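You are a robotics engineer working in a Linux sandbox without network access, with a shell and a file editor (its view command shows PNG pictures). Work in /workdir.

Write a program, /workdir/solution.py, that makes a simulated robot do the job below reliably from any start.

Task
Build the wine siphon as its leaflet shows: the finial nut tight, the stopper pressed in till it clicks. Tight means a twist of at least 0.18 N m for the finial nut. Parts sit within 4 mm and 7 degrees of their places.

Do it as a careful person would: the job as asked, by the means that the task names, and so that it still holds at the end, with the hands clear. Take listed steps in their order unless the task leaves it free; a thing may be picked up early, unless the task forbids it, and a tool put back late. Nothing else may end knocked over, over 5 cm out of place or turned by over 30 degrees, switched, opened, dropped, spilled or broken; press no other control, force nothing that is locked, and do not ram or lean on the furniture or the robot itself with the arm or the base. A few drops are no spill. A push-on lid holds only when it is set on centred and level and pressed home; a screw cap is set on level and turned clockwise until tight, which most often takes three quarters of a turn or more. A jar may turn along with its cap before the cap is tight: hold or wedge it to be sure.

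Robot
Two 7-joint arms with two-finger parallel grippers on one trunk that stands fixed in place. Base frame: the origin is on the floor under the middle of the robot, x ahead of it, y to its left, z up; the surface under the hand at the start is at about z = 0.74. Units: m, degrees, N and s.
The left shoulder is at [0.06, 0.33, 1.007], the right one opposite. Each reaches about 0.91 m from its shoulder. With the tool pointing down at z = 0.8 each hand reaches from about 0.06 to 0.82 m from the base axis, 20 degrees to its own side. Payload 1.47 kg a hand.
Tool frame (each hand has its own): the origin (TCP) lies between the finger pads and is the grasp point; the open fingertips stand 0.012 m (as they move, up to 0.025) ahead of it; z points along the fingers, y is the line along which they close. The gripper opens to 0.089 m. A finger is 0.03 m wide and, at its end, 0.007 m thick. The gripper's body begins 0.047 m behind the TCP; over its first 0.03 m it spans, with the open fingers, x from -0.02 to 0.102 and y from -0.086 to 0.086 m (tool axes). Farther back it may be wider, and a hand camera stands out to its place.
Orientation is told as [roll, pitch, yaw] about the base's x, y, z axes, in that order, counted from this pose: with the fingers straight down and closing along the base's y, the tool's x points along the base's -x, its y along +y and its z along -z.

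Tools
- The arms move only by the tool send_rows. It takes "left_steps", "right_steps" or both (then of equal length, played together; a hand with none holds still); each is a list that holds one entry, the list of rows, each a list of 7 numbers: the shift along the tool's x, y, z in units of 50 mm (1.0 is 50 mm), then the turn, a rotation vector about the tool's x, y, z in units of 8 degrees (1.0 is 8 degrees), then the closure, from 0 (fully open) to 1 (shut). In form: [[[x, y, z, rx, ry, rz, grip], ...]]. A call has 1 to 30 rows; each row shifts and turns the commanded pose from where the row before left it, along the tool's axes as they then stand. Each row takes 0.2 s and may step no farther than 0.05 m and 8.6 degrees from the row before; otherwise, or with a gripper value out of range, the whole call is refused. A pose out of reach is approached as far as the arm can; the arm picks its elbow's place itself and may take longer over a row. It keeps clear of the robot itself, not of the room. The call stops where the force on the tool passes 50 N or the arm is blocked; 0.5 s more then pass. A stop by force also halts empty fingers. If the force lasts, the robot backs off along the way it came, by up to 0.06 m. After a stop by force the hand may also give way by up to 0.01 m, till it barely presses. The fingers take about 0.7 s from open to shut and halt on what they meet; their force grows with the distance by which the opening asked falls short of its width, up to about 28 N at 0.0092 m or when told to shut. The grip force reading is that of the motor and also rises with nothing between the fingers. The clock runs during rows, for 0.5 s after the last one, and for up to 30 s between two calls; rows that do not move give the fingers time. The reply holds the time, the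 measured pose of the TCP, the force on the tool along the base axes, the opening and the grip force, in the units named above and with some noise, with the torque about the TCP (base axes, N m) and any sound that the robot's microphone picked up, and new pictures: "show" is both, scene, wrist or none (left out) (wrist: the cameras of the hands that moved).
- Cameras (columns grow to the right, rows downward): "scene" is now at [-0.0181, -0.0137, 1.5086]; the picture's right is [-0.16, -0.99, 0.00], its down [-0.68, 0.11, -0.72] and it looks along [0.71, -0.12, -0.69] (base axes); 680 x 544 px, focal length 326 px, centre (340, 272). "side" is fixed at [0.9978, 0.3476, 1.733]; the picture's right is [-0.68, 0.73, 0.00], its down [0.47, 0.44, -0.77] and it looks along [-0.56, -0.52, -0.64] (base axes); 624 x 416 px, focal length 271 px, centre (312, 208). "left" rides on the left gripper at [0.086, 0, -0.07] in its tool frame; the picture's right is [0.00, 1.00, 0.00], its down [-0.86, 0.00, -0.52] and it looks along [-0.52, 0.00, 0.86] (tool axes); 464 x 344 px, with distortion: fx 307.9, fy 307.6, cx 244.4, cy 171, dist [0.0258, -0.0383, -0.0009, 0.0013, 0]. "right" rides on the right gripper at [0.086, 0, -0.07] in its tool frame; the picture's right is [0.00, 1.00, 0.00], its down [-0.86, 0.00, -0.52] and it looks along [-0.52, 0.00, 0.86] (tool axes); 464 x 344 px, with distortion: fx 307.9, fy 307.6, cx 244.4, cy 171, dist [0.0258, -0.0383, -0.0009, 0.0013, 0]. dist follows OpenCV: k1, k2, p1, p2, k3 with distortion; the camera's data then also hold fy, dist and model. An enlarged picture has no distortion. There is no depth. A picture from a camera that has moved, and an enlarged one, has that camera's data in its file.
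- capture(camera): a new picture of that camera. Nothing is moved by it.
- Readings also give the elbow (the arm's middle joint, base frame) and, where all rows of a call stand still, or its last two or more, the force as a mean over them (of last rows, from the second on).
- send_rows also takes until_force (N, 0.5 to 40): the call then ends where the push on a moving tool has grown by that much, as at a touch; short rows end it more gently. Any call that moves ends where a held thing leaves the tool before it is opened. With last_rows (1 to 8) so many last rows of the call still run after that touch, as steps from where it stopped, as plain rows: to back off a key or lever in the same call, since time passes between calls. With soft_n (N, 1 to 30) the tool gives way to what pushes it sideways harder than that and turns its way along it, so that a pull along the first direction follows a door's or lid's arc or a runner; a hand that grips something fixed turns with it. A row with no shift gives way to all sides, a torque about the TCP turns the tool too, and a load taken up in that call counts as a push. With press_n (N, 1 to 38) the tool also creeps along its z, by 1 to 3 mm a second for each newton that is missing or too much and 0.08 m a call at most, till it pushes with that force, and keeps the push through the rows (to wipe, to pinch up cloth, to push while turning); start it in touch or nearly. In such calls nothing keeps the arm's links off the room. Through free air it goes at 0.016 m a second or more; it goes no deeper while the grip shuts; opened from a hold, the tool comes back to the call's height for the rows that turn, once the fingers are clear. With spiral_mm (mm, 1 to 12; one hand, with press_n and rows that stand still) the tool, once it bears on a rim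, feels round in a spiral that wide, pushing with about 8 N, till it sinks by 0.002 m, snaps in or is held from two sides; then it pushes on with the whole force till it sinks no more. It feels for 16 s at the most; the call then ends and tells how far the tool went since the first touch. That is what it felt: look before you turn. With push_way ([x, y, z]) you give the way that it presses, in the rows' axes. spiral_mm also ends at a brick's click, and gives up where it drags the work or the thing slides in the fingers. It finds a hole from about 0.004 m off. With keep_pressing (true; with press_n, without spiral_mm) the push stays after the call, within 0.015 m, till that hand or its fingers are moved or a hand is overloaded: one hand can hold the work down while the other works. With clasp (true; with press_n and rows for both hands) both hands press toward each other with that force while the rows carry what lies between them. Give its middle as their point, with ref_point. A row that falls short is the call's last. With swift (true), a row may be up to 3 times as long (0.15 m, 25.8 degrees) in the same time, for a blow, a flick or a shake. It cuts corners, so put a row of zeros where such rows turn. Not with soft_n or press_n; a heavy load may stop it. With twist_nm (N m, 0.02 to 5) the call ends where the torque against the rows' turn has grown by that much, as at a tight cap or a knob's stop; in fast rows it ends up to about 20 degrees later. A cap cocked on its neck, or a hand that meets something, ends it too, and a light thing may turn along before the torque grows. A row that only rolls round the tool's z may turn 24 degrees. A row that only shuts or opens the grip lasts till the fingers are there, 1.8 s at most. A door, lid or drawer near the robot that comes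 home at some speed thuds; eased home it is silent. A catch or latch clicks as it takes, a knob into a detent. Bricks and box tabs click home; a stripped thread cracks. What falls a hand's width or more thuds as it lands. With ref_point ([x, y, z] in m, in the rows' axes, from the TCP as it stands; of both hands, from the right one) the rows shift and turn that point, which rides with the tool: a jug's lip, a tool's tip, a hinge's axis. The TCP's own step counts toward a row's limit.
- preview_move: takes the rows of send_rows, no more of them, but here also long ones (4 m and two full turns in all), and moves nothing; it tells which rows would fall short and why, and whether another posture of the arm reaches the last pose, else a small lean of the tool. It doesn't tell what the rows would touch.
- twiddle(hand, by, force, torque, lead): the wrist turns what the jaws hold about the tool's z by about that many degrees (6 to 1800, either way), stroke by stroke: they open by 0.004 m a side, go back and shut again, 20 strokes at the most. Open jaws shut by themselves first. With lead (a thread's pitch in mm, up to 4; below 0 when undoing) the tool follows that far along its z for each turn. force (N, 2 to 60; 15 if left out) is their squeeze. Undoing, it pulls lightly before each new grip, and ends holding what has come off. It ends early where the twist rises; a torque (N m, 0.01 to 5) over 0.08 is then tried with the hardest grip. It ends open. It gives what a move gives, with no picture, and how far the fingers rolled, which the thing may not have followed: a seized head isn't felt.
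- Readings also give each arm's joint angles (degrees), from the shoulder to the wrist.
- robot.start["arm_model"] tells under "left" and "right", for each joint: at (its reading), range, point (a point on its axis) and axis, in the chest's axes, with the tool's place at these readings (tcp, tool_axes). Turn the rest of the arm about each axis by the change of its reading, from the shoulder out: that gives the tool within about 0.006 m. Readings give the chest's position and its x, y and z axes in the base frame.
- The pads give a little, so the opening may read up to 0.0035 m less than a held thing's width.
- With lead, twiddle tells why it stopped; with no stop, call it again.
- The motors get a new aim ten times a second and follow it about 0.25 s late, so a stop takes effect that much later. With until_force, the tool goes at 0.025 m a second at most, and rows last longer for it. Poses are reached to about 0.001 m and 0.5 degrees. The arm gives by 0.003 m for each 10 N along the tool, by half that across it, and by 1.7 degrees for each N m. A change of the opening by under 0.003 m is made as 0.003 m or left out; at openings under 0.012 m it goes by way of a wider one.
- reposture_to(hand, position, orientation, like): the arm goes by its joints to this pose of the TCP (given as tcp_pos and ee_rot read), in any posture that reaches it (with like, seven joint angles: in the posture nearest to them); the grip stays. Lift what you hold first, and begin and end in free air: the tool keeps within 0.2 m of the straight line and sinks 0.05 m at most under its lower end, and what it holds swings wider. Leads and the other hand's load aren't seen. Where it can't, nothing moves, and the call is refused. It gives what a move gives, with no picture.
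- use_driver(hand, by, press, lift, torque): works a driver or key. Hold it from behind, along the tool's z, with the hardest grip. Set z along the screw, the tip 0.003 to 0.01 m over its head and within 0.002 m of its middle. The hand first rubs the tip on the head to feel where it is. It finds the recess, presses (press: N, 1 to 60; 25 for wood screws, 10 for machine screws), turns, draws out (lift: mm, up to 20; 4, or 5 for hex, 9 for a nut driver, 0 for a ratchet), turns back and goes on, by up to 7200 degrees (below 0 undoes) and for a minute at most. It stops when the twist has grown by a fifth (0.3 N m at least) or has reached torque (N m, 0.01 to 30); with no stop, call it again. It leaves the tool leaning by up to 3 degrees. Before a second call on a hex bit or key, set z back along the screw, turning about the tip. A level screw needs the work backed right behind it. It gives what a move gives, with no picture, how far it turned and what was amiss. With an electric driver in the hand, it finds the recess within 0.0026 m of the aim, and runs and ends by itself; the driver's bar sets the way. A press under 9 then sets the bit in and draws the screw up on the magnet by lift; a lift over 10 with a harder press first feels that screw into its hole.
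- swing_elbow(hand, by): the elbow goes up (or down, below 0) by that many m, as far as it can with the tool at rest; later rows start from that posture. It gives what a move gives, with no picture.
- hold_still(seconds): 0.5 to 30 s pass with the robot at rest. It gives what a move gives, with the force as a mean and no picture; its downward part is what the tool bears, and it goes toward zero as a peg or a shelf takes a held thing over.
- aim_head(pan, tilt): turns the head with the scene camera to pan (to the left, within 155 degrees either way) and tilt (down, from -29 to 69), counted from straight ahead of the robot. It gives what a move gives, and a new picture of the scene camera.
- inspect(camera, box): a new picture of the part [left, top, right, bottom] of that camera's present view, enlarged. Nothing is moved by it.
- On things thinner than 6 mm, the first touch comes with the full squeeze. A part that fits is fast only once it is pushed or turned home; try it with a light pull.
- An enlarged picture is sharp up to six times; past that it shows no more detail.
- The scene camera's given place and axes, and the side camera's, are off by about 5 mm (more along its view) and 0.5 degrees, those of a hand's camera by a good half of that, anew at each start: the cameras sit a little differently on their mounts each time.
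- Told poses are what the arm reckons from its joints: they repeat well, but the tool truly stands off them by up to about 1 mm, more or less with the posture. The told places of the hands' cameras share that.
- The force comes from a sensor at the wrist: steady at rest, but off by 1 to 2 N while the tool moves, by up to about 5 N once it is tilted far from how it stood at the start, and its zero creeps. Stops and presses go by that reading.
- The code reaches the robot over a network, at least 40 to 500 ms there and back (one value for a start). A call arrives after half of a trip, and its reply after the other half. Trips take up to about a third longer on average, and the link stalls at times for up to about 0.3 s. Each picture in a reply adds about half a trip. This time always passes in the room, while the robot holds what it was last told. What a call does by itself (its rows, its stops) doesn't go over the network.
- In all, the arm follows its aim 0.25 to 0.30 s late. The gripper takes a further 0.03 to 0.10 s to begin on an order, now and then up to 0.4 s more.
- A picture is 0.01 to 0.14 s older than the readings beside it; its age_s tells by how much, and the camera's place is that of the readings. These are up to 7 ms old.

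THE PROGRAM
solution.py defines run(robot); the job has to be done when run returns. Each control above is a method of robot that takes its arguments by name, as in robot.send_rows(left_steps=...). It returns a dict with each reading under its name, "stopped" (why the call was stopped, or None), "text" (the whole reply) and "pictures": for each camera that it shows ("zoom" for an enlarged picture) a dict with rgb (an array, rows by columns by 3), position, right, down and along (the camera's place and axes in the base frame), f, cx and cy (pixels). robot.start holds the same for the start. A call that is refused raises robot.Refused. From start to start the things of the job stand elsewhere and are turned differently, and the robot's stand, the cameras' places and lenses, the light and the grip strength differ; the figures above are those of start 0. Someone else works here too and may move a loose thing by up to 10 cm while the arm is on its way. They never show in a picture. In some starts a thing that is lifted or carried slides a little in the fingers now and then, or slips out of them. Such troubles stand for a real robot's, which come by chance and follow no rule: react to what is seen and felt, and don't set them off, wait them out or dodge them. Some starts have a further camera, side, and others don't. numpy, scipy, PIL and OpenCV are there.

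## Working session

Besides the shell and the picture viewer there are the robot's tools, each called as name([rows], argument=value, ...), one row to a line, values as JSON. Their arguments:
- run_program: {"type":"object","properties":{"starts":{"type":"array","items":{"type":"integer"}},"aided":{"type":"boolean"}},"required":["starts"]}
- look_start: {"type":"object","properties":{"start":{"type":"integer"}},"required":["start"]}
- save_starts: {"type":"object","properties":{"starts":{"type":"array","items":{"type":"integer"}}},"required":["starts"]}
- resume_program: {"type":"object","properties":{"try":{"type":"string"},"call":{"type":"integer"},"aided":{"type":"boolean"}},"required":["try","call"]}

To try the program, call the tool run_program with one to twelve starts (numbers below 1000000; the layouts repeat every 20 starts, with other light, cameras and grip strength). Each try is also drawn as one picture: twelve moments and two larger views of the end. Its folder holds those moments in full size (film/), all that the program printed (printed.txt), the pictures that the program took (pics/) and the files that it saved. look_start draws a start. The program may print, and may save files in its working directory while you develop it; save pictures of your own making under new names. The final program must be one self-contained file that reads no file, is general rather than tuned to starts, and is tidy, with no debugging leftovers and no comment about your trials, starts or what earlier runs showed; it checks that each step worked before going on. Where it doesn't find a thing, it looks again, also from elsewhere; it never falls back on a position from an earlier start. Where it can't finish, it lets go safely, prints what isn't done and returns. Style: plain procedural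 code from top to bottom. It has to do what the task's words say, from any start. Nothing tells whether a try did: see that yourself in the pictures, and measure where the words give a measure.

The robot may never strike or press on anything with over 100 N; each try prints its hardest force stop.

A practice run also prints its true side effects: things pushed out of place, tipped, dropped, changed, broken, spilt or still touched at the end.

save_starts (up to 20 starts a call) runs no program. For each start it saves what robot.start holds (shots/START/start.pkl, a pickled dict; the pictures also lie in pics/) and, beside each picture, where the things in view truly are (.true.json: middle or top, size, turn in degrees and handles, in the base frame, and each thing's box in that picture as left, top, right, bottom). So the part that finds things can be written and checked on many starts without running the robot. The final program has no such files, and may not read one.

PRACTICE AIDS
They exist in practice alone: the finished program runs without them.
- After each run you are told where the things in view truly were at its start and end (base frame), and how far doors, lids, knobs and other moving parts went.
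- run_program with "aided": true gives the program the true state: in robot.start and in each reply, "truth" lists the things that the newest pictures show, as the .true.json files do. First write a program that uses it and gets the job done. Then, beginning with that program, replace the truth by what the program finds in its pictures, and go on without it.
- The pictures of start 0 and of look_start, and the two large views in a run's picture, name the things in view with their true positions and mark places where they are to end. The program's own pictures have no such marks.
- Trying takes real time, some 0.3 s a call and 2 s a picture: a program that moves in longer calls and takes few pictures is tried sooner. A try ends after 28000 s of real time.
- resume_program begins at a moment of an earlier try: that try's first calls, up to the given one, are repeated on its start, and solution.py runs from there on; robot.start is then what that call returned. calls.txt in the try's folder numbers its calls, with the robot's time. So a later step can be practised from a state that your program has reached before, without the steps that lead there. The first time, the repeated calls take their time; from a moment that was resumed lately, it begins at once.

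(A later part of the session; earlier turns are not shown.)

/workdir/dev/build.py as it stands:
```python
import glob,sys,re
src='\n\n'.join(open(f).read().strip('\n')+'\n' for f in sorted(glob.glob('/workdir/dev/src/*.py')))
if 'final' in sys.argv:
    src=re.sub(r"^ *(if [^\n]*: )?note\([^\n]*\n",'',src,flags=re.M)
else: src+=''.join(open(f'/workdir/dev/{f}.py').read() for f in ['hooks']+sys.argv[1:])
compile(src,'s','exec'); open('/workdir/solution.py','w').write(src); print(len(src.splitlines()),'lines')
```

```bash
cd /workdir/dev; python3 build.py final; wc -l ../solution.py; sed -n 1,480p ../solution.py
```

```text
1813 lines
1813 ../solution.py
"""Builds the wine siphon, part by part in the order of its leaflet.

The hand cameras find each part by the outline of its shape. A part is looked at again just
before it is taken, measured in the fingers together with its seat, lowered by feel, and
looked at once more after it is let go.
"""
import itertools
import math
from collections import namedtuple

import cv2
import numpy as np
from numpy.lib.stride_tricks import sliding_window_view
from scipy import fft
from scipy.spatial.transform import Rotation


class Trouble(Exception):
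    """A step has not worked."""


TABLE = 0.74
SIDE = {'left': 1, 'right': -1}
STATE = {}      # the robot, its newest reply, the map of the table and how the present step has gone
ARMS = {}       # for each hand: its commanded pose and closure, its camera's offset and what it holds
PLACES = {}     # for each thing that stands somewhere: its pose as last seen
RIDERS = {'foot': [], 'holder': []}     # the parts that are built, and those that wait in the holder
LOST = set()    # the things that are no longer where they were seen
RANDOM = np.random.default_rng(1)


# ---------------------------------------------------------------- poses

def turn(x=0.0, y=0.0, z=0.0):
    """The rotation by a rotation vector given in degrees."""
    return Rotation.from_rotvec([x, y, z], degrees=True).as_matrix()


def pose(place=(0, 0, 0), axes=np.eye(3)):
    matrix = np.eye(4)
    matrix[:3, :3], matrix[:3, 3] = axes, place
    return matrix


def carry(where, points):
    return np.asarray(points) @ where[:3, :3].T + where[:3, 3]


def heading(vector):
    return math.degrees(math.atan2(vector[1], vector[0]))


def angle_between(a, b):
    return math.degrees(math.atan2(np.linalg.norm(np.cross(a, b)), np.dot(a, b)))


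def wrap(angle, period=360):
    return (angle + period / 2) % period - period / 2


def tool_pose(stance):
    """A stance is x, y, z, yaw and pitch; with pitch above 0 the camera's side is the low one."""
    return pose(stance[:3], turn(z=stance[3]) @ turn(y=-stance[4]) @ np.diag([-1.0, 1.0, -1.0]))


def raised(stance, by):
    return np.asarray(stance) + [0, 0, by, 0, 0]


# ---------------------------------------------------------------- shapes (given in mm, kept in m)

def loft(rings):
    """A mesh through equally long rings: its edges (two ends, two face normals) and its triangles."""
    here = np.array(rings, float) / 1000
    onward = np.roll(here, -1, axis=1)
    normals = np.cross(onward[1:] - here[:-1], here[1:] - onward[:-1])
    normals /= np.linalg.norm(normals, axis=2, keepdims=True) + 1e-18
    edges = [np.stack([here[:-1], here[1:], normals, np.roll(normals, 1, axis=1)], axis=2),
             np.stack([here[1:-1], onward[1:-1], normals[:-1], normals[1:]], axis=2)]
    if np.allclose(here[0], here[-1]):
        edges.append(np.stack([here[0], onward[0], normals[-1], normals[0]], axis=1))
    faces = [np.stack([here[:-1], onward[:-1], onward[1:]], axis=2),
             np.stack([here[:-1], onward[1:], here[1:]], axis=2)]
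    return np.concatenate([e.reshape(-1, 4, 3) for e in edges]), np.concatenate(faces).reshape(-1, 3, 3)


def ring(outline, z):
    return np.column_stack([outline, np.full(len(outline), z)])


def rectangle(a, b):
    return np.array([[a, b], [-a, b], [-a, -b], [a, -b]], float)


def solid(outline, profile, at=(0, 0)):
    """The outline, scaled and raised by each pair of the profile."""
    return loft([ring(outline * scale + at, z) for scale, z in profile])


def slab(outline, bottom, top, at=(0, 0)):
    return solid(outline, [(0, bottom), (1, bottom), (1, top), (0, top)], at)


def sleeve(outline, outer, inner, bottom, top, at=(0, 0)):
    return solid(outline, [(outer, bottom), (outer, top), (inner, top), (inner, bottom), (outer, bottom)], at)


def joined(*meshes):
    return np.concatenate([m[0] for m in meshes]), np.concatenate([m[1] for m in meshes])


def placed(mesh, where):
    edges = np.concatenate([carry(where, mesh[0][:, :2]), mesh[0][:, 2:] @ where[:3, :3].T], axis=1)
    return edges, carry(where, mesh[1])


SQUARE = rectangle(1, 1)
ROUND = 1.003 * np.array([[math.cos(a), math.sin(a)] for a in np.arange(32) * math.pi / 16])
BLADE = np.array([(50.9, 11.7), (40.8, 12.9), (37.9, 26.7), (26, 18.8), (16.2, 23.7)])
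PLATE = [ring(rectangle(55 - inset, 95 - inset), z)
         for inset, z in ((2.7, 0), (0.3, 2.5), (0.3, 13.5), (0.6, 14.7), (1.5, 15.6), (2.7, 16))]
STUD = solid(ROUND, [(0, 124), (3, 124), (3, 133.5), (2, 135), (0, 135)])
SHAPES = {
    'foot': joined(loft([PLATE[0] * [0, 0, 1], *PLATE, PLATE[-1] * [0, 0, 1]]),
                   sleeve(ROUND, 33.6, 30.3, 16, 19, (0, 40)), sleeve(SQUARE, 12.8, 7.35, 16, 56, (0, -50))),
    'holder': joined(slab(rectangle(35, 117), 0, 5), slab(15 * SQUARE, 5, 40, (0, -92.3)),
                     slab(15.3 * SQUARE, 5, 14, (0, -44.3)), slab(18 * SQUARE, 5, 40, (0, 2.5)),
                     slab(28 * SQUARE, 5, 55.6, (0, 82.3))),
    'dish': solid(ROUND, [(0, 0), (29, 0), (29, 14), (25.8, 14), (25.8, 4), (0, 4)]),
    'cup': solid(ROUND, [(0, 0), (19, 0), (23, 47.6), (20, 47.6), (16, 4), (0, 4)]),
    'post': joined(solid(SQUARE, [(0, 0), (5, 0), (7, 2), (7, 101), (5, 101), (5, 120.5), (3, 124), (0, 124)]), STUD),
    'arm': joined(sleeve(SQUARE, 11.9, 5.5, 0, 12), slab(rectangle(22.8, 6), 0, 12, (34.7, 0)),
                  sleeve(ROUND, 33, 26, 0, 12, (90, 0))),
    'leaf': joined(sleeve(SQUARE, 11.9, 5.7, 0, 12),
                   slab(np.array([(61.7, 0), *BLADE, (10.5, 0), *BLADE[::-1] * [1, -1]]) - [30, 0], 0, 2.8, (30, 0))),
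    'nut': solid(ROUND, [(0, 0), (9, 0), (9, 11.2), (13.2, 14.1), (13.2, 25.3), (3, 35.2), (0, 35.2)]),
    'cork': solid(ROUND, [(24.5, 0), (24.5, 8), (30, 8), (30, 18), (21, 18), (21, 0), (24.5, 0)]),
    'flask': solid(ROUND, [(0, 0), (4.5, 0), (7, 12), (20, 35), (20, 49.5), (27.5, 50), (34, 60), (38.3, 70),
                           (39.8, 80), (38.3, 90), (35, 100), (27.5, 110), (19.5, 120), (15.5, 127), (15.5, 154),
                           (12.4, 154), (12.4, 127), (0, 127)]),
    'tube': solid(ROUND, [(0, 0), (6.5, 0), (10.4, 5), (10.4, 70), (16, 70), (16, 82), (8.35, 82), (8.35, 60),
                          (0, 60)]),
    'stopper': solid(ROUND, [(0, 0), (6.5, 0), (7.9, 1.5), (7.9, 9), (13, 9), (13, 22.3), (12.6, 23.7),
                             (11.7, 24.6), (10.3, 25), (0, 25)]),
}
IN_HOLDER = {'post': pose([0, -0.0923, 0.005]), 'stopper': pose([0, -0.0443, 0.005]),
             'tube': pose([0, 0.0025, 0.005]), 'flask': pose([0, 0.0823, 0.0057])}
RESTS = {'dish': [0], 'cup': [0, 85], 'post': [0, 90], 'arm': [0], 'leaf': [0], 'nut': [0, 90, 70], 'cork': [0],
         'flask': [0, 63], 'tube': [0, 86], 'stopper': [0, 90, 180]}      # the tilts at which a part comes to rest
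TOPPLING = ('post', 'flask', 'tube')
PERIODS = {'foot': 360, 'holder': 360, 'arm': 360, 'leaf': 360, 'post': 90}
TINTS = {'dish': (0.08, -0.09, 0.2), 'nut': (0.07, -0.23, 0.1), 'leaf': (-0.15, -0.11, 0.1),
         'cup': (-0.03, 0, 0.08), 'cork': (-0.01, -0.03, 0.08)}
# Weights for the logarithms of red, green and blue, whose sum is about 1 higher on a part than on wood.
COLOURS = {'dish': (4, 0, -2), 'cup': (-3, 4, 3), 'post': (-5, 0, 3), 'arm': (-5, 0, 3), 'leaf': (-5, 6, -1),
           'nut': (1, 3, -4), 'cork': (1, 4, -2), 'flask': (-3, 3, -1), 'tube': (-3, 0, 3), 'stopper': (2, -3, 1)}


# ---------------------------------------------------------------- how the parts are taken and where they go

Seat = namedtuple('Seat', 'parent mouth depth slack push')
Grip = namedtuple('Grip', 'point lowest width opening')
Plan = namedtuple('Plan', 'cost hand grip spot grasp release')


def seat_in(parent, mouth, depth, slack, push):
    """Where a part enters, how deep it goes and how far short of that it may seem (mm), and the push it may get (N)."""
    return Seat(parent, np.array(mouth) / 1000, depth / 1000, slack / 1000, push)


def grip_at(x, z, lowest, width, opening):
    """Where the pads take a part, how low on it they may come, its width there and the opening around it (mm)."""
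    return Grip(np.array([x, 0, z]) / 1000, lowest / 1000, width / 1000, opening / 1000)


# In the leaflet's order. The arm's weight leans the post a little.
SEATS = {'dish': seat_in('foot', (0, 40, 19), 3, 1.4, 3),
         'cup': seat_in('foot', (0, 40, 30), 10, 2.8, 3),
         'post': seat_in('foot', (0, -50, 56), 40, 3.5, 10),
         'arm': seat_in('foot', (0, -49.7, 151), 34, 5, 10),
         'leaf': seat_in('foot', (0, -48.7, 151), 22, 5.6, 8),
         'nut': seat_in('foot', (0, -48.6, 151), 3.5, 2.8, 3),
         'cork': seat_in('arm', (90, 0, 12), 8, 2.5, 3),
         'flask': seat_in('cork', (0, 0, 18), 50, 3.5, 6),
         'tube': seat_in('flask', (0, 0, 154), 70, 3.5, 6),
         'stopper': seat_in('tube', (0, 0, 82), 7.3, 4, 6)}
SEAT_YAWS = {'arm': 90, 'leaf': -90}
DROOPS = {'arm': pose([0, 0, 0.001], turn(y=4.2)), 'leaf': pose([0, 0, 0.004], turn(y=13))}    # until the nut is tight
MAY_LEAN = {'dish': 2.4, 'arm': 9, 'leaf': 20}
MAY_STRAY = {'cup': 0.0028}
PLAY = {'cork': 0.0012, 'flask': 0.0015, 'tube': 0.0035, 'stopper': 0.0035}
THREAD = 0.0062

# The first grip is the usual one. The others free a part that has fallen into a tight place.
GRIPS = {'dish': [grip_at(0, 9.5, 5, 58, opening) for opening in (76, 67)],
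         'cup': [grip_at(0, 42, 28, 45, opening) for opening in (66, 55)],
         'post': [grip_at(0, 92, 60, 14, 34), *(grip_at(0, z, z - 20, 14, 26) for z in (92, 70, 48, 26))],
         'arm': [grip_at(35, 7, 2, 12, 32), grip_at(35, 7, 2, 12, 22), grip_at(90, 7, 2, 66, 78)],
         'leaf': [grip_at(0, 8.5, 4.5, 24, opening) for opening in (44, 33)],
         'nut': [grip_at(0, 19.7, 2.5, 27, opening) for opening in (46, 35)],
         'cork': [grip_at(0, 14, 10, 60, opening) for opening in (78, 69)],
         'flask': [grip_at(0, 144, 132, 31, opening) for opening in (52, 41)],
         'tube': [grip_at(0, 77, 71.5, 32, 48), *(grip_at(0, z, z - 10, 21, 32) for z in (48, 25))],
         'stopper': [grip_at(0, 18, 11.5, 26, opening) for opening in (40, 34)]}

WIDEST = 0.0888
POSTURE = [25, -45, -25, 134, -16, 86, -130]
LOOKOUTS = [[(0.33, 0.33, 0.28), (0.33, 0.1, 0.28), (0.5, 0.1, 0.32), (0.5, 0.33, 0.32)],
            [(0.42, 0.48, 0.32), (0.42, 0.21, 0.32), (0.58, 0.21, 0.34), (0.56, 0.46, 0.34)]]
SEEN = 0.35     # the share of a thing's edges that has to show for it to count as seen


def finger_reach(gap):
    """How far the fingertips stand ahead of the TCP at this opening."""
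    return float(np.interp(gap, [0, 0.013, 0.026, 0.044, 0.062, 0.076, WIDEST],
                           [0.0245, 0.0255, 0.0255, 0.024, 0.0211, 0.0176, 0.0127]))


def finger_mesh(gap, whole=True):
    """Both fingers in the tool's frame: pad, plate and rib, and if whole the knuckle too."""
    tip, inside = finger_reach(gap) * 1000, gap * 500
    layers = [(15.3, 1.4, 41, 2.1, 0, 2.4), (15.9, 0, 41, 2.7, 2.4, 6.9), (7.5, 10.5, 53, 1, 6.9, 14)]
    pieces = []
    for half, front, back, bevel, near, far in layers + whole * [(13, 38, 66, 1, 2, 30)]:
        outline = np.array([(half, tip - back), (half, tip - front - bevel), (half - bevel, tip - front),
                            (bevel - half, tip - front), (-half, tip - front - bevel), (-half, tip - back)])
        middle = outline.mean(axis=0)
        pieces += [slab(outline - middle, inside + near, inside + far, middle),
                   slab(outline - middle, -inside - far, -inside - near, middle)]
    return placed(joined(*pieces), pose(axes=turn(x=90)))


# ---------------------------------------------------------------- measuring in pictures

def softened(rgb):
    return cv2.GaussianBlur(np.sqrt(rgb.astype(np.float32) + 8) * 16, (0, 0), 0.9)


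def edge_field(image):
    """For each pixel the doubled direction across an edge, at length 1 on a clear one."""
    gx, gy = (cv2.Sobel(image, cv2.CV_32F, *order, scale=1 / 8) for order in ((1, 0), (0, 1)))
    field = np.dstack([(gx * gx - gy * gy).sum(axis=2), 2 * (gx * gy).sum(axis=2)])
    return field / (cv2.dilate(np.linalg.norm(field, axis=2), np.ones((5, 5))) + 12)[..., None]


def view_of(picture, hand, tool, gap):
    camera = pose(picture['position'], np.column_stack([picture['right'], picture['down'], picture['along']]))
    image = softened(picture['rgb'])
    return dict(camera=camera @ ARMS[hand]['mount'], f=picture['f'], image=image, field=edge_field(image),
                centre=np.array([picture['cx'], picture['cy']]) - 0.5, rgb=picture['rgb'], hand=hand, tool=tool,
                fingers=carry(tool, finger_mesh(gap)[1]))


def project(view, points):
    inside = (np.asarray(points) - view['camera'][:3, 3]) @ view['camera'][:3, :3]
    return inside[..., :2] / np.maximum(inside[..., 2:], 1e-3) * view['f'] + view['centre']


def in_frame(view, pixels):
    return np.all((pixels > 4) & (pixels < np.array(view['rgb'].shape[1::-1]) - 5), axis=-1)


def read_off(image, pixels):
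    return cv2.remap(image, pixels.astype(np.float32), None, cv2.INTER_LINEAR)


def hidden(points, faces, eye):
    a, b, c = (faces[:, k] - eye for k in range(3))
    normals = np.cross(b - a, c - a)
    depths = (normals * a).sum(axis=1)
    front = depths < -1e-14
    a, b, c, rays = a[front], b[front], c[front], points - eye
    inside = (rays @ np.cross(a, b).T <= 0) & (rays @ np.cross(b, c).T <= 0) & (rays @ np.cross(c, a).T <= 0)
    return (inside & (depths[front] > rays @ normals[front].T * 0.995)).any(axis=1)


def outline_points(mesh, eye, spacing, others, creases=True):
    """Points on the edges of a mesh that show from eye, and the edges' directions, with the mesh on their right."""
    edges, faces = mesh
    towards = eye - (edges[:, 0] + edges[:, 1]) / 2
    first, second = ((towards * edges[:, k]).sum(axis=1) > 0 for k in (2, 3))
    sharp = creases & ((edges[:, 2] * edges[:, 3]).sum(axis=1) < 0.8)
    edges = np.where(first[:, None, None], edges[:, :2], edges[:, 1::-1])[(first != second) | (sharp & first & second)]
    lengths = np.linalg.norm(edges[:, 1] - edges[:, 0], axis=1)
    ends = np.cumsum(lengths)
    spacing = max(spacing, ends[-1] / 600)
    wanted = np.arange(spacing / 2, ends[-1], spacing)
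    which = np.searchsorted(ends, wanted)
    directions = (edges[which, 1] - edges[which, 0]) / lengths[which, None]
    points = edges[which, 1] - directions * (ends[which] - wanted)[:, None]
    shown = ~hidden(points, np.concatenate([faces, *others]), eye)
    return points[shown], directions[shown]


def expected_edges(view, mesh, frame, others, creases):
    """Where a mesh's edges fall in a view, their normals, and how they shift as the frame moves or grows."""
    eye = view['camera'][:3, 3]
    spacing = 3 * np.linalg.norm(frame[:3, 3] - eye) / view['f']
    points, directions = outline_points(mesh, eye, spacing, [*others, view['fingers']], creases)
    kept = in_frame(view, project(view, points))
    points, directions = points[kept], directions[kept]
    pixels = project(view, points)
    normals = (project(view, points + 1e-4 * directions) - pixels) @ [[0, 1], [-1, 0]]
    normals /= np.linalg.norm(normals, axis=1, keepdims=True) + 1e-12
    motions = [axis / 1000 for axis in frame[:3, :3].T]
    motions += [np.cross(axis, points - frame[:3, 3]) * math.radians(1) for axis in frame[:3, :3].T]
    motions += [(points - frame[:3, 3]) / 100]
    shifts = np.stack([(project(view, points + 0.01 * m) - pixels) * 100 for m in motions])
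    return pixels, normals, shifts


def doubled(normals):
    return np.stack([normals[:, 0] ** 2 - normals[:, 1] ** 2, 2 * normals[:, 0] * normals[:, 1]], axis=1)


def best_offset(sights, spread):
    """A coarse search within the spread for the offset that lays most edges on edges."""
    parents = np.zeros((1, 6))
    for blur, scale, count in ((2.5, 1, 1200), (1.3, 0.22, 800), (1.0, 0.07, 300)):
        trials = parents[RANDOM.integers(len(parents), size=count)] + RANDOM.normal(size=(count, 6)) * scale
        trials[:len(parents)] = parents
        score, used = 0, 0
        for view, (pixels, normals, shifts) in sights:
            some = slice(None, None, 1 + len(pixels) // 120)
            moved = pixels[some] + np.tensordot(trials * spread, shifts[:6, some], 1)
            field = cv2.GaussianBlur(view['field'], (0, 0), blur) * (0.6 + 0.6 * blur)
            score = score + (read_off(field, moved) * doubled(normals[some])).sum(axis=(1, 2))
            used += len(pixels[some])
        score = score / used - 0.004 * (trials ** 2 * (spread > 0)).sum(axis=1)
        parents = trials[np.argsort(-score)[:12]]
    return parents[0] * spread


def edge_misses(view, pixels, normals, reach):
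    """How far along each normal the nearest clear edge lies, how strong it is, and how much it brightens."""
    steps = np.arange(-reach - 2, reach + 2.1, 0.5)
    line = pixels[:, None] + steps[:, None] * normals[:, None]
    aside = (normals @ [[0, 1], [-1, 0]])[:, None]
    profile = sum(read_off(view['image'], line + k * aside) for k in (-1.5, 0, 1.5)) / 3
    slope = np.linalg.norm(profile[:, 4:] - profile[:, :-4], axis=2) / 2
    before, here, after = slope[:, :-2], slope[:, 1:-1], slope[:, 2:]
    merit = np.sqrt(here) * np.exp(-(steps[3:-3] / reach) ** 2) * ((here >= before) & (here > after))
    at = np.arange(len(pixels)), merit.argmax(axis=1)
    between = 0.25 * (before[at] - after[at]) / np.minimum(before[at] - 2 * here[at] + after[at], -1e-6)
    behind, ahead = (profile[at[0], at[1] + k].sum(axis=1) for k in (0, 6))
    return (steps[3:-3][at[1]] + np.clip(between, -0.5, 0.5), here[at] * (merit[at] > 0),
            (ahead - behind) / (ahead + behind + 1))


def fit(views, mesh, guess, spread, others=(), frame=None, creases=True, size=0.015):
    """The pose near guess at which the mesh's edges lie on those in the views, and the share that do.

    spread is how far it may be off: three shifts (mm) and three turns (degrees) in the frame's axes.
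    The mesh's size may be off by the share size, and bright areas may bleed into dark ones.
    """
    spread = np.array([*spread, size * 100], float)
    frame = pose(guess[:3, 3]) if frame is None else frame
    offset, where, share = np.zeros(7), guess, 0.0
    for reach in (None, 3.5, 2.5, 2):
        middle = pose(carry(frame, offset[:3] / 1000), frame[:3, :3])
        there = placed(mesh, where)
        there[0][:, :2] += (there[0][:, :2] - middle[:3, 3]) * offset[6] / 100
        there[1][:] += (there[1] - middle[:3, 3]) * offset[6] / 100
        sights = [(view, expected_edges(view, there, middle, others, creases)) for view in views]
        sights = [sight for sight in sights if len(sight[1][0]) >= 12]
        if not sights:
            return guess, 0.0
        if reach is None:
            offset[:6] = best_offset(sights, spread[:6])
        else:
            rows, misses, weights, clear = [], [], [], []
            for view, (pixels, normals, shifts) in sights:
                off, strength, rise = edge_misses(view, pixels, normals, reach)
                rows.append(np.column_stack([(shifts * normals).sum(axis=2).T * spread, 0.5 * rise]))
                misses.append(off + 0.7 * rise)
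                weights.append(strength ** 2 / (strength ** 2 + 16) * min(1, 60 / len(off)))
                agrees = read_off(view['field'], (pixels + off[:, None] * normals)[None])[0] * doubled(normals)
                clear.append(np.clip(agrees.sum(axis=1) * 2, 0, 1))
            rows, misses, weights = np.vstack(rows), np.concatenate(misses), np.concatenate(weights)
            step, pull = np.zeros(8), np.r_[offset / np.maximum(spread, 1e-9), 0]
            for _ in range(6):
                trust = 2 * weights / (1 + ((misses - rows @ step) / (0.3 * reach)) ** 2)
                step = np.linalg.solve(rows.T * trust @ rows + np.eye(8), rows.T @ (trust * misses) - pull)
            share = float(np.mean(np.concatenate(clear) * np.exp(-((misses - rows @ step) / 1.6) ** 2)))
            offset = offset + step[:7] * spread
        where = frame @ pose(offset[:3] / 1000, turn(*offset[3:6])) @ np.linalg.inv(frame) @ guess
    return where, share


def shift_camera(hand, views, by):
    ARMS[hand]['mount'] = ARMS[hand]['mount'] @ by
    for view in views:
        view['camera'] = view['camera'] @ by


def calibrate(hand, views):
    """Corrects the told place of a hand's camera by where its open fingers show in the views."""
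    seen = [dict(view, camera=np.linalg.inv(view['tool']) @ view['camera'], fingers=np.zeros((0, 3, 3)))
            for view in views]
    camera = seen[0]['camera']
    fits = [fit(seen, finger_mesh(WIDEST, False), pose(camera[:3, 2] * depth), (2.5, 2.5, 4, 0.15, 0.15, 0.15),
                frame=camera, creases=False, size=0) for depth in (-0.006, 0, 0.006)]
    found, share = max(fits, key=lambda result: result[1])
    if share > 0.45:
        shift_camera(hand, views, np.linalg.inv(camera) @ np.linalg.inv(found) @ camera)


# ---------------------------------------------------------------- finding things on the table

CELL = 0.002
GRID = (432, 720)
CORNER = np.array([0.1, -0.8])
CELLS = np.stack(np.meshgrid(*map(np.arange, GRID), indexing='ij'), axis=2) * CELL + CORNER
SHADE = np.array([0.042, -0.056])   # how the wood's tint changes in a shadow


def disc(radius):
    return cv2.getStructuringElement(cv2.MORPH_ELLIPSE, (2 * radius + 1, 2 * radius + 1))


def grown(mask, radius):
    return cv2.dilate(mask.astype(np.uint8), disc(radius)) > 0


def painted(shape, triangles):
    mask = np.zeros(shape, np.uint8)
    for triangle in np.clip(triangles, -3000, 3000).round().astype(np.int32):
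        cv2.fillConvexPoly(mask, triangle, 1)
    return mask


def footprint(mesh):
    """The cells under a mesh, its holes included."""
    mask = painted(GRID, ((mesh[1][..., :2] - CORNER) / CELL)[..., ::-1])
    outlines, _ = cv2.findContours(mask, cv2.RETR_EXTERNAL, cv2.CHAIN_APPROX_SIMPLE)
    return cv2.drawContours(mask, outlines, -1, 1, -1) > 0


def from_above(view, level, left_out=()):
    """The view laid flat on a level over the table, and the cells that it shows past what is left out."""
    eye, height = view['camera'][:3, 3], TABLE + level
    lens = np.array([[view['f'], 0, view['centre'][0]], [0, view['f'], view['centre'][1]], [0, 0, 1]])
    warp = lens @ view['camera'][:3, :3].T @ np.column_stack([[0, CELL, 0], [CELL, 0, 0], [*CORNER, height] - eye])
    covered = painted(view['rgb'].shape[:2], project(view, np.concatenate([view['fingers'], *left_out])))
    clear = cv2.erode(255 - 255 * covered, disc(5), borderValue=0)
    smooth = cv2.GaussianBlur(view['image'], (0, 0), max(0.3, 0.4 * CELL * view['f'] / (eye[2] - height) - 0.5))
    image, shown = (cv2.warpPerspective(layer, warp, GRID[::-1], flags=cv2.INTER_LINEAR | cv2.WARP_INVERSE_MAP)
                    for layer in (smooth, clear))
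    near = np.hypot(*(CELLS - eye[:2]).T).T < 1.7 * (eye[2] - height)
    return np.maximum(image, 1), (shown > 250) & near


def edge_map(views, level):
    total, count = np.zeros((*GRID, 2), np.float32), np.full(GRID, 0.5, np.float32)
    for view in views:
        image, shown = from_above(view, level)
        total += edge_field(image) * shown[..., None]
        count += shown
    return cv2.GaussianBlur(total / count[..., None], (0, 0), 0.7)


def tint(image):
    return np.log(image[..., ::2] / image[..., 1:2])


def wood_tint(views):
    """The tint of the table's top, as it shows around the foot."""
    plate = footprint(placed(SHAPES['foot'], PLACES['foot']))
    around = grown(plate, 25) & ~grown(plate, 10)
    flat = [from_above(view, 0) for view in views]
    return np.median(np.concatenate([tint(image[shown & around]) for image, shown in flat]), axis=0)


def bare_wood(views):
    """The cells where some view shows the table's top: smooth, wide and of its tint, in light or in shade."""
    bare = np.zeros(GRID, bool)
    for view in views:
        image, shown = from_above(view, 0)
        slope = sum((cv2.Sobel(image, cv2.CV_32F, *order, scale=1 / 8) ** 2).sum(axis=2) for order in ((1, 0), (0, 1)))
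        calm, tints, wood = shown & (slope < 90) & STATE['top'], tint(cv2.blur(image, (3, 3))), STATE['wood']
```

```bash
cd /workdir; sed -n 480,900p solution.py
```

```text
        calm, tints, wood = shown & (slope < 90) & STATE['top'], tint(cv2.blur(image, (3, 3))), STATE['wood']
        for _ in range(3):
            alike = calm & (np.linalg.norm(tints - wood, axis=2) < 0.05)
            wood = np.median(tints[alike], axis=0) if alike.any() else wood
        shade = np.clip((tints - wood) @ SHADE / (SHADE @ SHADE), 0, 1)[..., None]
        alike = calm & (np.linalg.norm(tints - wood - shade * SHADE, axis=2) < 0.05)
        alike = cv2.morphologyEx(alike.astype(np.uint8), cv2.MORPH_OPEN, disc(1))
        _, labels, stats, _ = cv2.connectedComponentsWithStats(alike, connectivity=4)
        bare |= (labels > 0) & (stats[labels, cv2.CC_STAT_AREA] > 500)
    return bare


def table_top(views):
    """The cells of the table's top: from the things on it as far to the front and the left as bare wood goes on."""
    things = sum(map(footprint, scenery())) > 0
    rows, columns = np.nonzero(things)
    bare, across = bare_wood(views) | grown(things, 6), slice(columns.min(), columns.max())
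    straight = edge_map(views, 0)[:, across, 0].mean(axis=1) < -0.3
    front = np.flatnonzero(np.r_[True, (straight | (bare[:, across].mean(axis=1) < 0.6))[1:rows.min() + 2]])[-1]
    left = columns.max() + np.argmax(np.r_[bare[front:rows.max(), columns.max():].mean(axis=0) < 0.4, True])
    top = np.zeros(GRID, bool)
    top[front:, :left] = True
    return top


def proposals(views, mesh, period, region, bare=None):
    """Likely poses of a mesh that stands on the table: its outline shows, with bare wood around it."""
    points, directions = outline_points(mesh, np.array([0.001, 0.002, 5]), CELL / 2, [])
    flat = abs(directions[:, 2]) < 0.5
    level = np.median(points[flat, 2])
    kept = flat & (abs(points[:, 2] - level) < 0.0055)
    layers = [(edge_map(views, level).view(np.complex64)[..., 0], points[kept] @ [1, 1j, 0],
               (directions[kept] @ [1, 1j, 0]) ** 2 / kept.sum(), 2)]
    if bare is not None:
        under = footprint(placed(mesh, pose([0.5, 0, 0])))
        around = grown(under, 12) & ~grown(under, 6)
        weights = 0.2 * around / around.sum() - 0.2 * under / under.sum()
        layers.append((bare.astype(np.float32), CELLS[weights != 0] @ [1, 1j] - 0.5, weights[weights != 0], 0))
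    spectra = [fft.fft2(layer[0]) for layer in layers]
    best, best_yaw = np.full(GRID, -1, np.float32), np.zeros(GRID)
    for yaw in np.arange(0, math.radians(period or 1), 0.006 / abs(points[:, :2]).max()):
        product = 0
        for spectrum, (_, places, weights, spin) in zip(spectra, layers):
            template = np.zeros(GRID, np.complex64)
            at = np.round(places * np.exp(1j * yaw) / -CELL)
            np.add.at(template, (at.real.astype(int), at.imag.astype(int)), weights * np.exp(1j * spin * yaw))
            product = product + spectrum * fft.fft2(template)
        score = fft.ifft2(product).real
        best_yaw[score > best] = math.degrees(yaw)
        best = np.maximum(best, score)
    best[~region] = -1
    found = []
    for _ in range(3):
        cell = np.unravel_index(best.argmax(), GRID)
        found.append((pose([*CELLS[cell], TABLE], turn(z=best_yaw[cell])), best[cell]))
        cv2.circle(best, (int(cell[1]), int(cell[0])), 10, -1, -1)
    return found


def best_views(views, mesh, count=4):
    """The views that show most of the mesh from nearest."""
    points = mesh[0][:, 0]
    merits = []
    for view in views:
        eye = view['camera'][:3, 3]
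        shown = (in_frame(view, project(view, points)) & ~hidden(points, view['fingers'], eye)).mean()
        merits.append((shown > 0.4) * shown ** 2 / np.linalg.norm(points.mean(axis=0) - eye))
    return [views[k] for k in np.argsort(merits)[::-1][:count] if merits[k] > 0]


def colour_miss(views, name, mesh):
    """How far the colour inside the mesh's outline lies outside of what the part shows."""
    if name not in TINTS:
        return 0
    misses = []
    for view in views:
        inside, fingers = (painted(view['rgb'].shape[:2], project(view, faces)) for faces in (mesh[1], view['fingers']))
        if (inside > fingers).any():
            shade = np.median(tint(view['image'][inside > fingers]), axis=0) - STATE['wood']
            misses.append(np.linalg.norm(shade - TINTS[name][:2]) - TINTS[name][2])
    return max(0, min(misses, default=0))


def scenery(*without):
    return [placed(SHAPES[name], where) for name, where in PLACES.items() if name not in without]


def with_riders(name):
    """The shape of a thing together with the parts that it carries."""
    return joined(SHAPES[name], *(placed(SHAPES[part], np.linalg.inv(PLACES[name]) @ PLACES[part])
                                  for part in RIDERS.get(name, ())))


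def record(name, where):
    for part in RIDERS.get(name, ()):
        PLACES[part] = where @ np.linalg.inv(PLACES[name]) @ PLACES[part]
    PLACES[name] = where


def unlist(name):
    for riders in RIDERS.values():
        riders[:] = [part for part in riders if part != name]


def find(name, views, bare, region=True, least=0.3):
    """Searches the views for a thing on the table, in each way that it can rest, and records its place."""
    others = scenery(name, *RIDERS.get(name, ()))
    region = np.broadcast_to(region, GRID) & ~grown(sum(map(footprint, others), np.zeros(GRID)), 2)
    results = []
    for rest in [pose(), *[resting(name, turn(y=90))] * (name == 'nut')]:
        shape = placed(with_riders(name), rest)
        period = PERIODS.get(name, 0) if abs(rest[2, 2]) > 0.9 else 360
        for guess, score in proposals(views, shape, period, region, bare):
            for flip in range(0, max(period, 1), 180):
                start = guess @ pose(axes=turn(z=flip))
                near = best_views(views, placed(shape, start))
                spread = (3, 3, 0, 0, 0, (period > 0) * 0.3 / abs(shape[1][..., :2]).max())
                where, share = fit(near, shape, start, spread, [mesh[1] for mesh in others])
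                share -= 2 * colour_miss(near, name, placed(shape, where))
                results.append((share + score, share, where @ rest))
    _, share, where = max(results, key=lambda result: result[0])
    if share > least:
        record(name, where)
        unlist(name)
    return share > least


def calibrate_depth(hand, views):
    """Slides a hand's camera along its axis until the things that it shows stand on the table."""
    views, slides = [view for view in views if view['hand'] == hand], []
    for name in ('foot', 'holder', 'cork', 'arm', 'leaf', 'dish'):
        others = [mesh[1] for mesh in scenery(name)]
        for view in best_views(views, placed(SHAPES[name], PLACES[name])):
            where, share = fit([view], SHAPES[name], PLACES[name], (4, 4, 5, 0.3, 0.3, 1), others, size=0)
            slides += [(TABLE - where[2, 3]) / view['camera'][2, 2]] * (share > 0.5) * (2 if name == 'foot' else 1)
    shift_camera(hand, views, pose([0, 0, np.median([0, *slides])]))


# ---------------------------------------------------------------- finding a part that has fallen

VOXEL = 0.004
TILE = 64       # the width in voxels of the patch that is searched at a time
TILES = list(itertools.product((0.4, 0.62, 0.8), np.arange(-0.66, 0.7, 0.22)))


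def middle_of(name):
    return (SHAPES[name][1].min(axis=(0, 1)) + SHAPES[name][1].max(axis=(0, 1))) / 2


def centre_of(name, where):
    return carry(where, middle_of(name))


def resting(name, axes):
    """The pose of a part that is turned so, with its middle over the origin and its lowest point at height 0."""
    return pose([*(axes @ -middle_of(name))[:2], -(SHAPES[name][1] @ axes[2]).min()], axes)


def attitudes(name):
    """Ways in which a part may lie, so close together that its outline changes little from one to the next."""
    step = min(15, math.degrees(0.022 / np.ptp(SHAPES[name][1], axis=(0, 1)).max()))
    if name in DROOPS:
        slants = [turn(), *(turn(z=way) @ turn(y=14) @ turn(z=-way) for way in range(0, 360, 60))]
        return [turn(z=yaw) @ slant for yaw in np.arange(0, 360, step) for slant in slants]
    tilts = [*RESTS[name], *np.arange(step, min(max(RESTS[name]) + 31, 170), step)]
    return [turn(z=yaw) @ turn(y=tilt) for tilt in tilts
            for yaw in np.arange(0, 360, step / max(math.sin(math.radians(tilt)), 0.01))]


def tilt_of(where):
    return angle_between(where[:3, 2], [0, 0, 1])


def novel(view, name):
    """The view without the edges of known things, and with the way towards more of a part's colour on each edge."""
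    signal = np.log(view['image']) @ np.float32(COLOURS[name])
    contrast = np.dstack([cv2.Sobel(signal, cv2.CV_32F, *order, scale=1 / 8) for order in ((1, 0), (0, 1))])
    contrast /= (cv2.dilate(np.linalg.norm(contrast, axis=2), np.ones((5, 5))) + 0.08)[..., None]
    unknown = 1 - grown(painted(signal.shape, project(view, view['fingers'])), 2).astype(np.uint8)
    for mesh in scenery(name):
        for pixel in project(view, outline_points(mesh, view['camera'][:3, 3], 0.002, [])[0]).clip(-9, 9999):
            cv2.circle(unknown, pixel.round().astype(int).tolist(), 2, 0, -1)
    return dict(view, field=view['field'] * unknown[..., None], contrast=contrast * unknown[..., None])


def silhouette(view, mesh, spacing, others=()):
    """Points on the silhouette of a mesh, and weights that read off the contrast and the edge field there."""
    points, directions = outline_points(mesh, view['camera'][:3, 3], spacing, others, creases=False)
    inward = (project(view, points + 1e-4 * directions) - project(view, points)) @ [1j, -1]
    weights = np.column_stack([inward, 0.5 * inward ** 2 / (abs(inward) + 1e-9)]).conj() / (abs(inward).sum() + 1e-9)
    return points, weights.astype(np.complex64)


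def evidence(view, blur):
    return cv2.GaussianBlur(np.dstack([view['contrast'], view['field']]), (0, 0), blur) * max(blur, 1)


def fallen_proposals(name, views, place):
    """Likely poses of a part around a place, on the table or on what stands there, with their scores."""
    reach = math.ceil(np.linalg.norm(SHAPES[name][1] - middle_of(name), axis=2).max() / VOXEL) + 1
    steps = (np.arange(TILE + 2 * reach) - TILE // 2 - reach) * VOXEL
    ground = np.stack(np.meshgrid(steps, steps, indexing='ij'), axis=2) + place
    spots = ground[reach:-reach, reach:-reach]
    support = cv2.dilate(known_heights(name), disc(reach))[cells_under(spots.reshape(-1, 2))].reshape(TILE, TILE)
    levels = np.arange(0, support.max() + 0.005, 2 * VOXEL)
    prior = -0.03 * (levels > 0)[:, None, None] - (levels[:, None, None] > support + 0.005)
    volumes = []
    for view in views:
        fields = evidence(view, 2.5) / len(views)
        volume = np.stack([read_off(fields, project(view, np.dstack([ground, np.full(ground.shape[:2], height)])))
                           for height in TABLE + VOXEL * np.arange(2 * len(levels) + 2 * reach)])
        volume = np.moveaxis(volume.view(np.complex64), 3, 0).copy()
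        volumes.append(sliding_window_view(volume, (2, 2 * len(levels), TILE, TILE))[0, ..., ::2, :, :])
    found = []
    for axes in attitudes(name):
        where, score = pose([*place, TABLE]) @ resting(name, axes), prior
        mesh = placed(SHAPES[name], where)
        for view, volume in zip(views, volumes):
            points, weights = silhouette(view, mesh, reach * VOXEL / 6)
            x, y, z = (np.round((points - [*place, TABLE]) / VOXEL).astype(int) + [reach, reach, 0]).T
            score = score + np.tensordot(weights, volume[z, x, y], 2).real
        level, *cell = np.unravel_index(score.argmax(), score.shape)
        found.append((score.max(), pose([*(spots[tuple(cell)] - place), levels[level]]) @ where))
    return found


def fit_fallen(name, views, where, spreads):
    """Measures a part near a pose. Gives how well it shows there, and its pose."""
    near, others = best_views(views, placed(SHAPES[name], where)), [mesh[1] for mesh in scenery(name)]
    for spread in spreads:
        where, merit = fit(near, SHAPES[name], where, spread, others, pose(centre_of(name, where)), size=0.007)
    for view in near:
        points, weights = silhouette(view, placed(SHAPES[name], where), 0.002, others)
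        if len(points):
            fields = read_off(evidence(view, 0.5), project(view, points)[None]).view(np.complex64)
            merit += (fields * weights).real.sum() / len(near)
    return merit, where


def find_fallen(name, views, places, guesses, least):
    """Searches the views for a part at the guessed poses and, however it lies, near the places. Records its pose."""
    views, heights, proposed = [novel(view, name) for view in views], cv2.erode(known_heights(name), disc(1)), []
    for place in places:
        near = best_views(views, placed(SHAPES[name], pose([*place, TABLE])), 3)
        proposed += fallen_proposals(name, near, place) if near else []
    proposed = [where for _, where in sorted(proposed, key=lambda proposal: -proposal[0])
                if STATE['top'][cells_under(centre_of(name, where)[None])]]
    stable = [where for where in proposed if round(tilt_of(where)) in RESTS[name]]
    results = [(merit + 0.25, where) for guess in guesses
               for merit, where in [fit_fallen(name, views, guess, [(1.5, 1.5, 0.5, 1, 1, 3)])]]
    for starts, bonus, spreads in ((stable[:8], 0.15, [(3, 3, 1.5, 0.3, 0.3, 6), (1, 1, 1, 0.3, 0.3, 2)]),
                                   (proposed[:16], 0, [(3, 3, 4, 6, 6, 6), (1, 1, 2, 3, 3, 3)])):
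        for merit, where in (fit_fallen(name, views, start, spreads) for start in starts):
            under, _ = outline_points(placed(SHAPES[name], where), where[:3, 3] - [0.001, 0.002, 5], 0.002, [])
            buried = np.clip(TABLE + heights[cells_under(under)] - under[:, 2] - 0.002, 0, 0.008).mean()
            over = carry(where, SHAPES[name][1])[..., 2].min() - TABLE
            results.append((merit + bonus - 300 * buried, pose([0, 0, -over * (over < 0.002)]) @ where))
    merit, where = max(results, key=lambda result: result[0], default=(0, None))
    if merit > least:
        PLACES[name] = where
        unlist(name)
    return merit > least


# ---------------------------------------------------------------- what stands in the way

def chart(views):
    """Adds views to the map of the table: where it is free, and how high the things are that are no parts.

    Deep things are taken to rise like standing leaflets.
    """
    known = np.concatenate([mesh[1] for mesh in scenery()])
    layers = [bare_wood(views), sum(map(footprint, scenery())) > 0]
    layers += [np.any([from_above(view, 0, left_out)[1] for view in views], axis=0) for left_out in ((), [known])]
    bare, under, shown, past = STATE['seen'] = STATE.get('seen', False) | np.array(layers)
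    foreign = (~grown(bare, 1) & (past | ~shown) & ~grown(under, 4) & STATE['top']).astype(np.uint8)
    foreign = cv2.morphologyEx(foreign, cv2.MORPH_OPEN, disc(4))
    foreign = cv2.morphologyEx(foreign, cv2.MORPH_CLOSE, np.ones((1, 41)))
    wide = cv2.morphologyEx(foreign, cv2.MORPH_OPEN, np.ones((1, 91)))
    foreign |= np.maximum.accumulate(wide, axis=0)
    depth = np.zeros(GRID, np.float32)
    for row in range(1, GRID[0]):
        depth[row] = (depth[row - 1] + CELL) * foreign[row]
    STATE['foreign'] = np.clip(2.7 * depth, 0.055, 0.28) * foreign
    STATE['free'] = grown(bare | under, 5) & (foreign == 0) & STATE['top']


def known_heights(*without):
    heights = np.zeros(GRID, np.float32)
    faces = np.concatenate([mesh[1] for mesh in scenery(*without)])
    faces = faces[np.cross(faces[:, 1] - faces[:, 0], faces[:, 2] - faces[:, 0])[:, 2] > 0]
    for face in faces[np.argsort(faces[..., 2].max(axis=1))]:
        corners = ((face[:, :2] - CORNER) / CELL)[:, ::-1].round().astype(np.int32)
        cv2.fillConvexPoly(heights, corners, face[:, 2].max() - TABLE)
    return heights


def height_map(*without):
    """How high things stand over the table: with a narrow, a middling and a wide margin around them."""
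    heights = np.maximum(known_heights(*without), STATE['foreign'])
    return [cv2.dilate(heights, disc(radius)) for radius in (1, 4, 10)]


def cells_under(points):
    return tuple(np.clip(((points[:, :2] - CORNER) / CELL).round().astype(int), 0, np.array(GRID) - 1).T)


def clearance(heights, points):
    return float((points[:, 2] - TABLE - heights[cells_under(points)]).min())


def box_points(spacing, *limits):
    """Points on the faces of a box, and of its mirror image across the gap. Given in mm, kept in m."""
    axes = [np.linspace(low, high, math.ceil((high - low) / spacing) + 1) for low, high in limits]
    points = np.stack(np.meshgrid(*axes), axis=3).reshape(-1, 3)
    points = points[((points == points.min(axis=0)) | (points == points.max(axis=0))).any(axis=1)]
    return np.vstack([points, points * [1, -1, 1]]) / 1000


def hand_points(gap):
    """The fingers and the rest of the hand, as points in the tool's frame."""
    tip, inside = finger_reach(gap) * 1000, gap * 500
    fingers = [box_points(5, (-15.5, 15.5), (inside, inside + 7), (tip - 40, tip)),
               box_points(5, (-8, 8), (inside + 7, inside + 14), (-40, tip - 10))]
    body = [box_points(9, (-13, 13), (inside, inside + 42), (-65, tip - 48)),
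            box_points(12, (-24, 34), (0, 54), (-110, -47)), box_points(12, (34, 110), (0, 20), (-100, -56)),
            box_points(14, (-58, 40), (0, 45), (-160, -84)), box_points(18, (-50, 50), (0, 50), (-290, -160))]
    return np.vstack(fingers), np.vstack(body)


# ---------------------------------------------------------------- moving the arms

def call(control, **arguments):
    try:
        STATE['reply'] = getattr(STATE['robot'], control)(**arguments)
    except STATE['robot'].Refused as refusal:
        raise Trouble(f'{control} was refused: {refusal}') from None
    STATE['heard'] += str(STATE['reply'].get('heard') or '')
    return STATE['reply']


def reading(hand, name):
    return np.array(STATE['reply'][f'{hand}_{name}'])


def measured_pose(hand):
    axes = Rotation.from_euler('xyz', reading(hand, 'ee_rot'), degrees=True).as_matrix()
    return pose(reading(hand, 'tcp_pos'), axes @ np.diag([-1.0, 1.0, -1.0]))


def shoulder(hand):
    return np.array([0.06, 0.33 * SIDE[hand], 1.007])


def bearing(hand, place):
    return heading(np.asarray(place)[:3] - shoulder(hand))


def stance_of(tool, near_yaw):
    """The stance nearest to a tool pose, with its yaw counted on from near_yaw."""
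    yaw = near_yaw + wrap(heading(tool[:3, 1]) - 90 - near_yaw)
    pitch = math.degrees(math.atan2(tool[:3, 2] @ turn(z=yaw)[:, 0], -tool[2, 2]))
    return np.array([*tool[:3, 3], yaw, pitch])


def adopt_measured(hand):
    """Goes on from where the hand is. The last joint tells how far its yaw is wound."""
    tool = measured_pose(hand)
    wound = SIDE[hand] * (reading(hand, 'joint angles')[6] + 160)
    ARMS[hand]['aim'], ARMS[hand]['stance'] = tool, stance_of(tool, bearing(hand, tool[:3, 3]) + wound)


def rows_through(start, stances, closure):
    rows = []
    for stance in stances:
        goal = tool_pose(stance)
        step = np.linalg.inv(start) @ goal
        spin = Rotation.from_matrix(step[:3, :3]).as_rotvec(degrees=True)
        rows.append([*(step[:3, 3] / 0.05).tolist(), *(spin / 8).tolist(), closure])
        start = goal
    return rows


def along_way(way, marks, wanted):
    return np.stack([np.interp(wanted, marks, column) for column in way.T], axis=1)


def follow(hand, way, pace=0.03, **limits):
    """Leads the hand through the stances, pace metres a row. Tells why it stopped, if it did."""
    arm = ARMS[hand]
    way = np.vstack([arm['stance'], way])
    legs = np.diff(way, axis=0)
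    lengths = np.maximum(np.linalg.norm(legs[:, :3], axis=1) / pace, np.linalg.norm(legs[:, 3:], axis=1) / 7.5)
    marks = np.concatenate([[0], np.cumsum(lengths + 1e-6)])
    bounds = np.linspace(0, marks[-1], math.ceil(marks[-1] / 26) + 1)
    for begin, end in zip(bounds, bounds[1:]):
        count = math.ceil(end - begin) + 2
        speeds = np.minimum(1, np.minimum(np.arange(1, count + 1), np.arange(count, 0, -1)) / 2.5)
        stances = along_way(way, marks, begin + np.cumsum(speeds) / speeds.sum() * (end - begin))
        rows = rows_through(arm['aim'], [*stances, stances[-1], stances[-1]], arm['closure'])
        stopped = call('send_rows', **{hand + '_steps': [rows]}, **limits)['stopped']
        if stopped:
            passed = along_way(way, marks, np.linspace(begin, end, 2000))
            nearest = passed[np.argmin(np.linalg.norm(passed[:, :3] - reading(hand, 'tcp_pos'), axis=1))]
            if "row's line" in stopped:
                arm['stance'], arm['aim'] = nearest, tool_pose(nearest)
            else:
                adopt_measured(hand)
            return stopped
        arm['stance'], arm['aim'] = stances[-1], tool_pose(stances[-1])
    return None


def stance_error(hand, stance):
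    return stance - stance_of(measured_pose(hand), stance[3])


def move(hand, way, pace=0.03):
    """A move through free air that has to arrive."""
    goal = np.atleast_2d(way)[-1]
    for _ in range(2):
```

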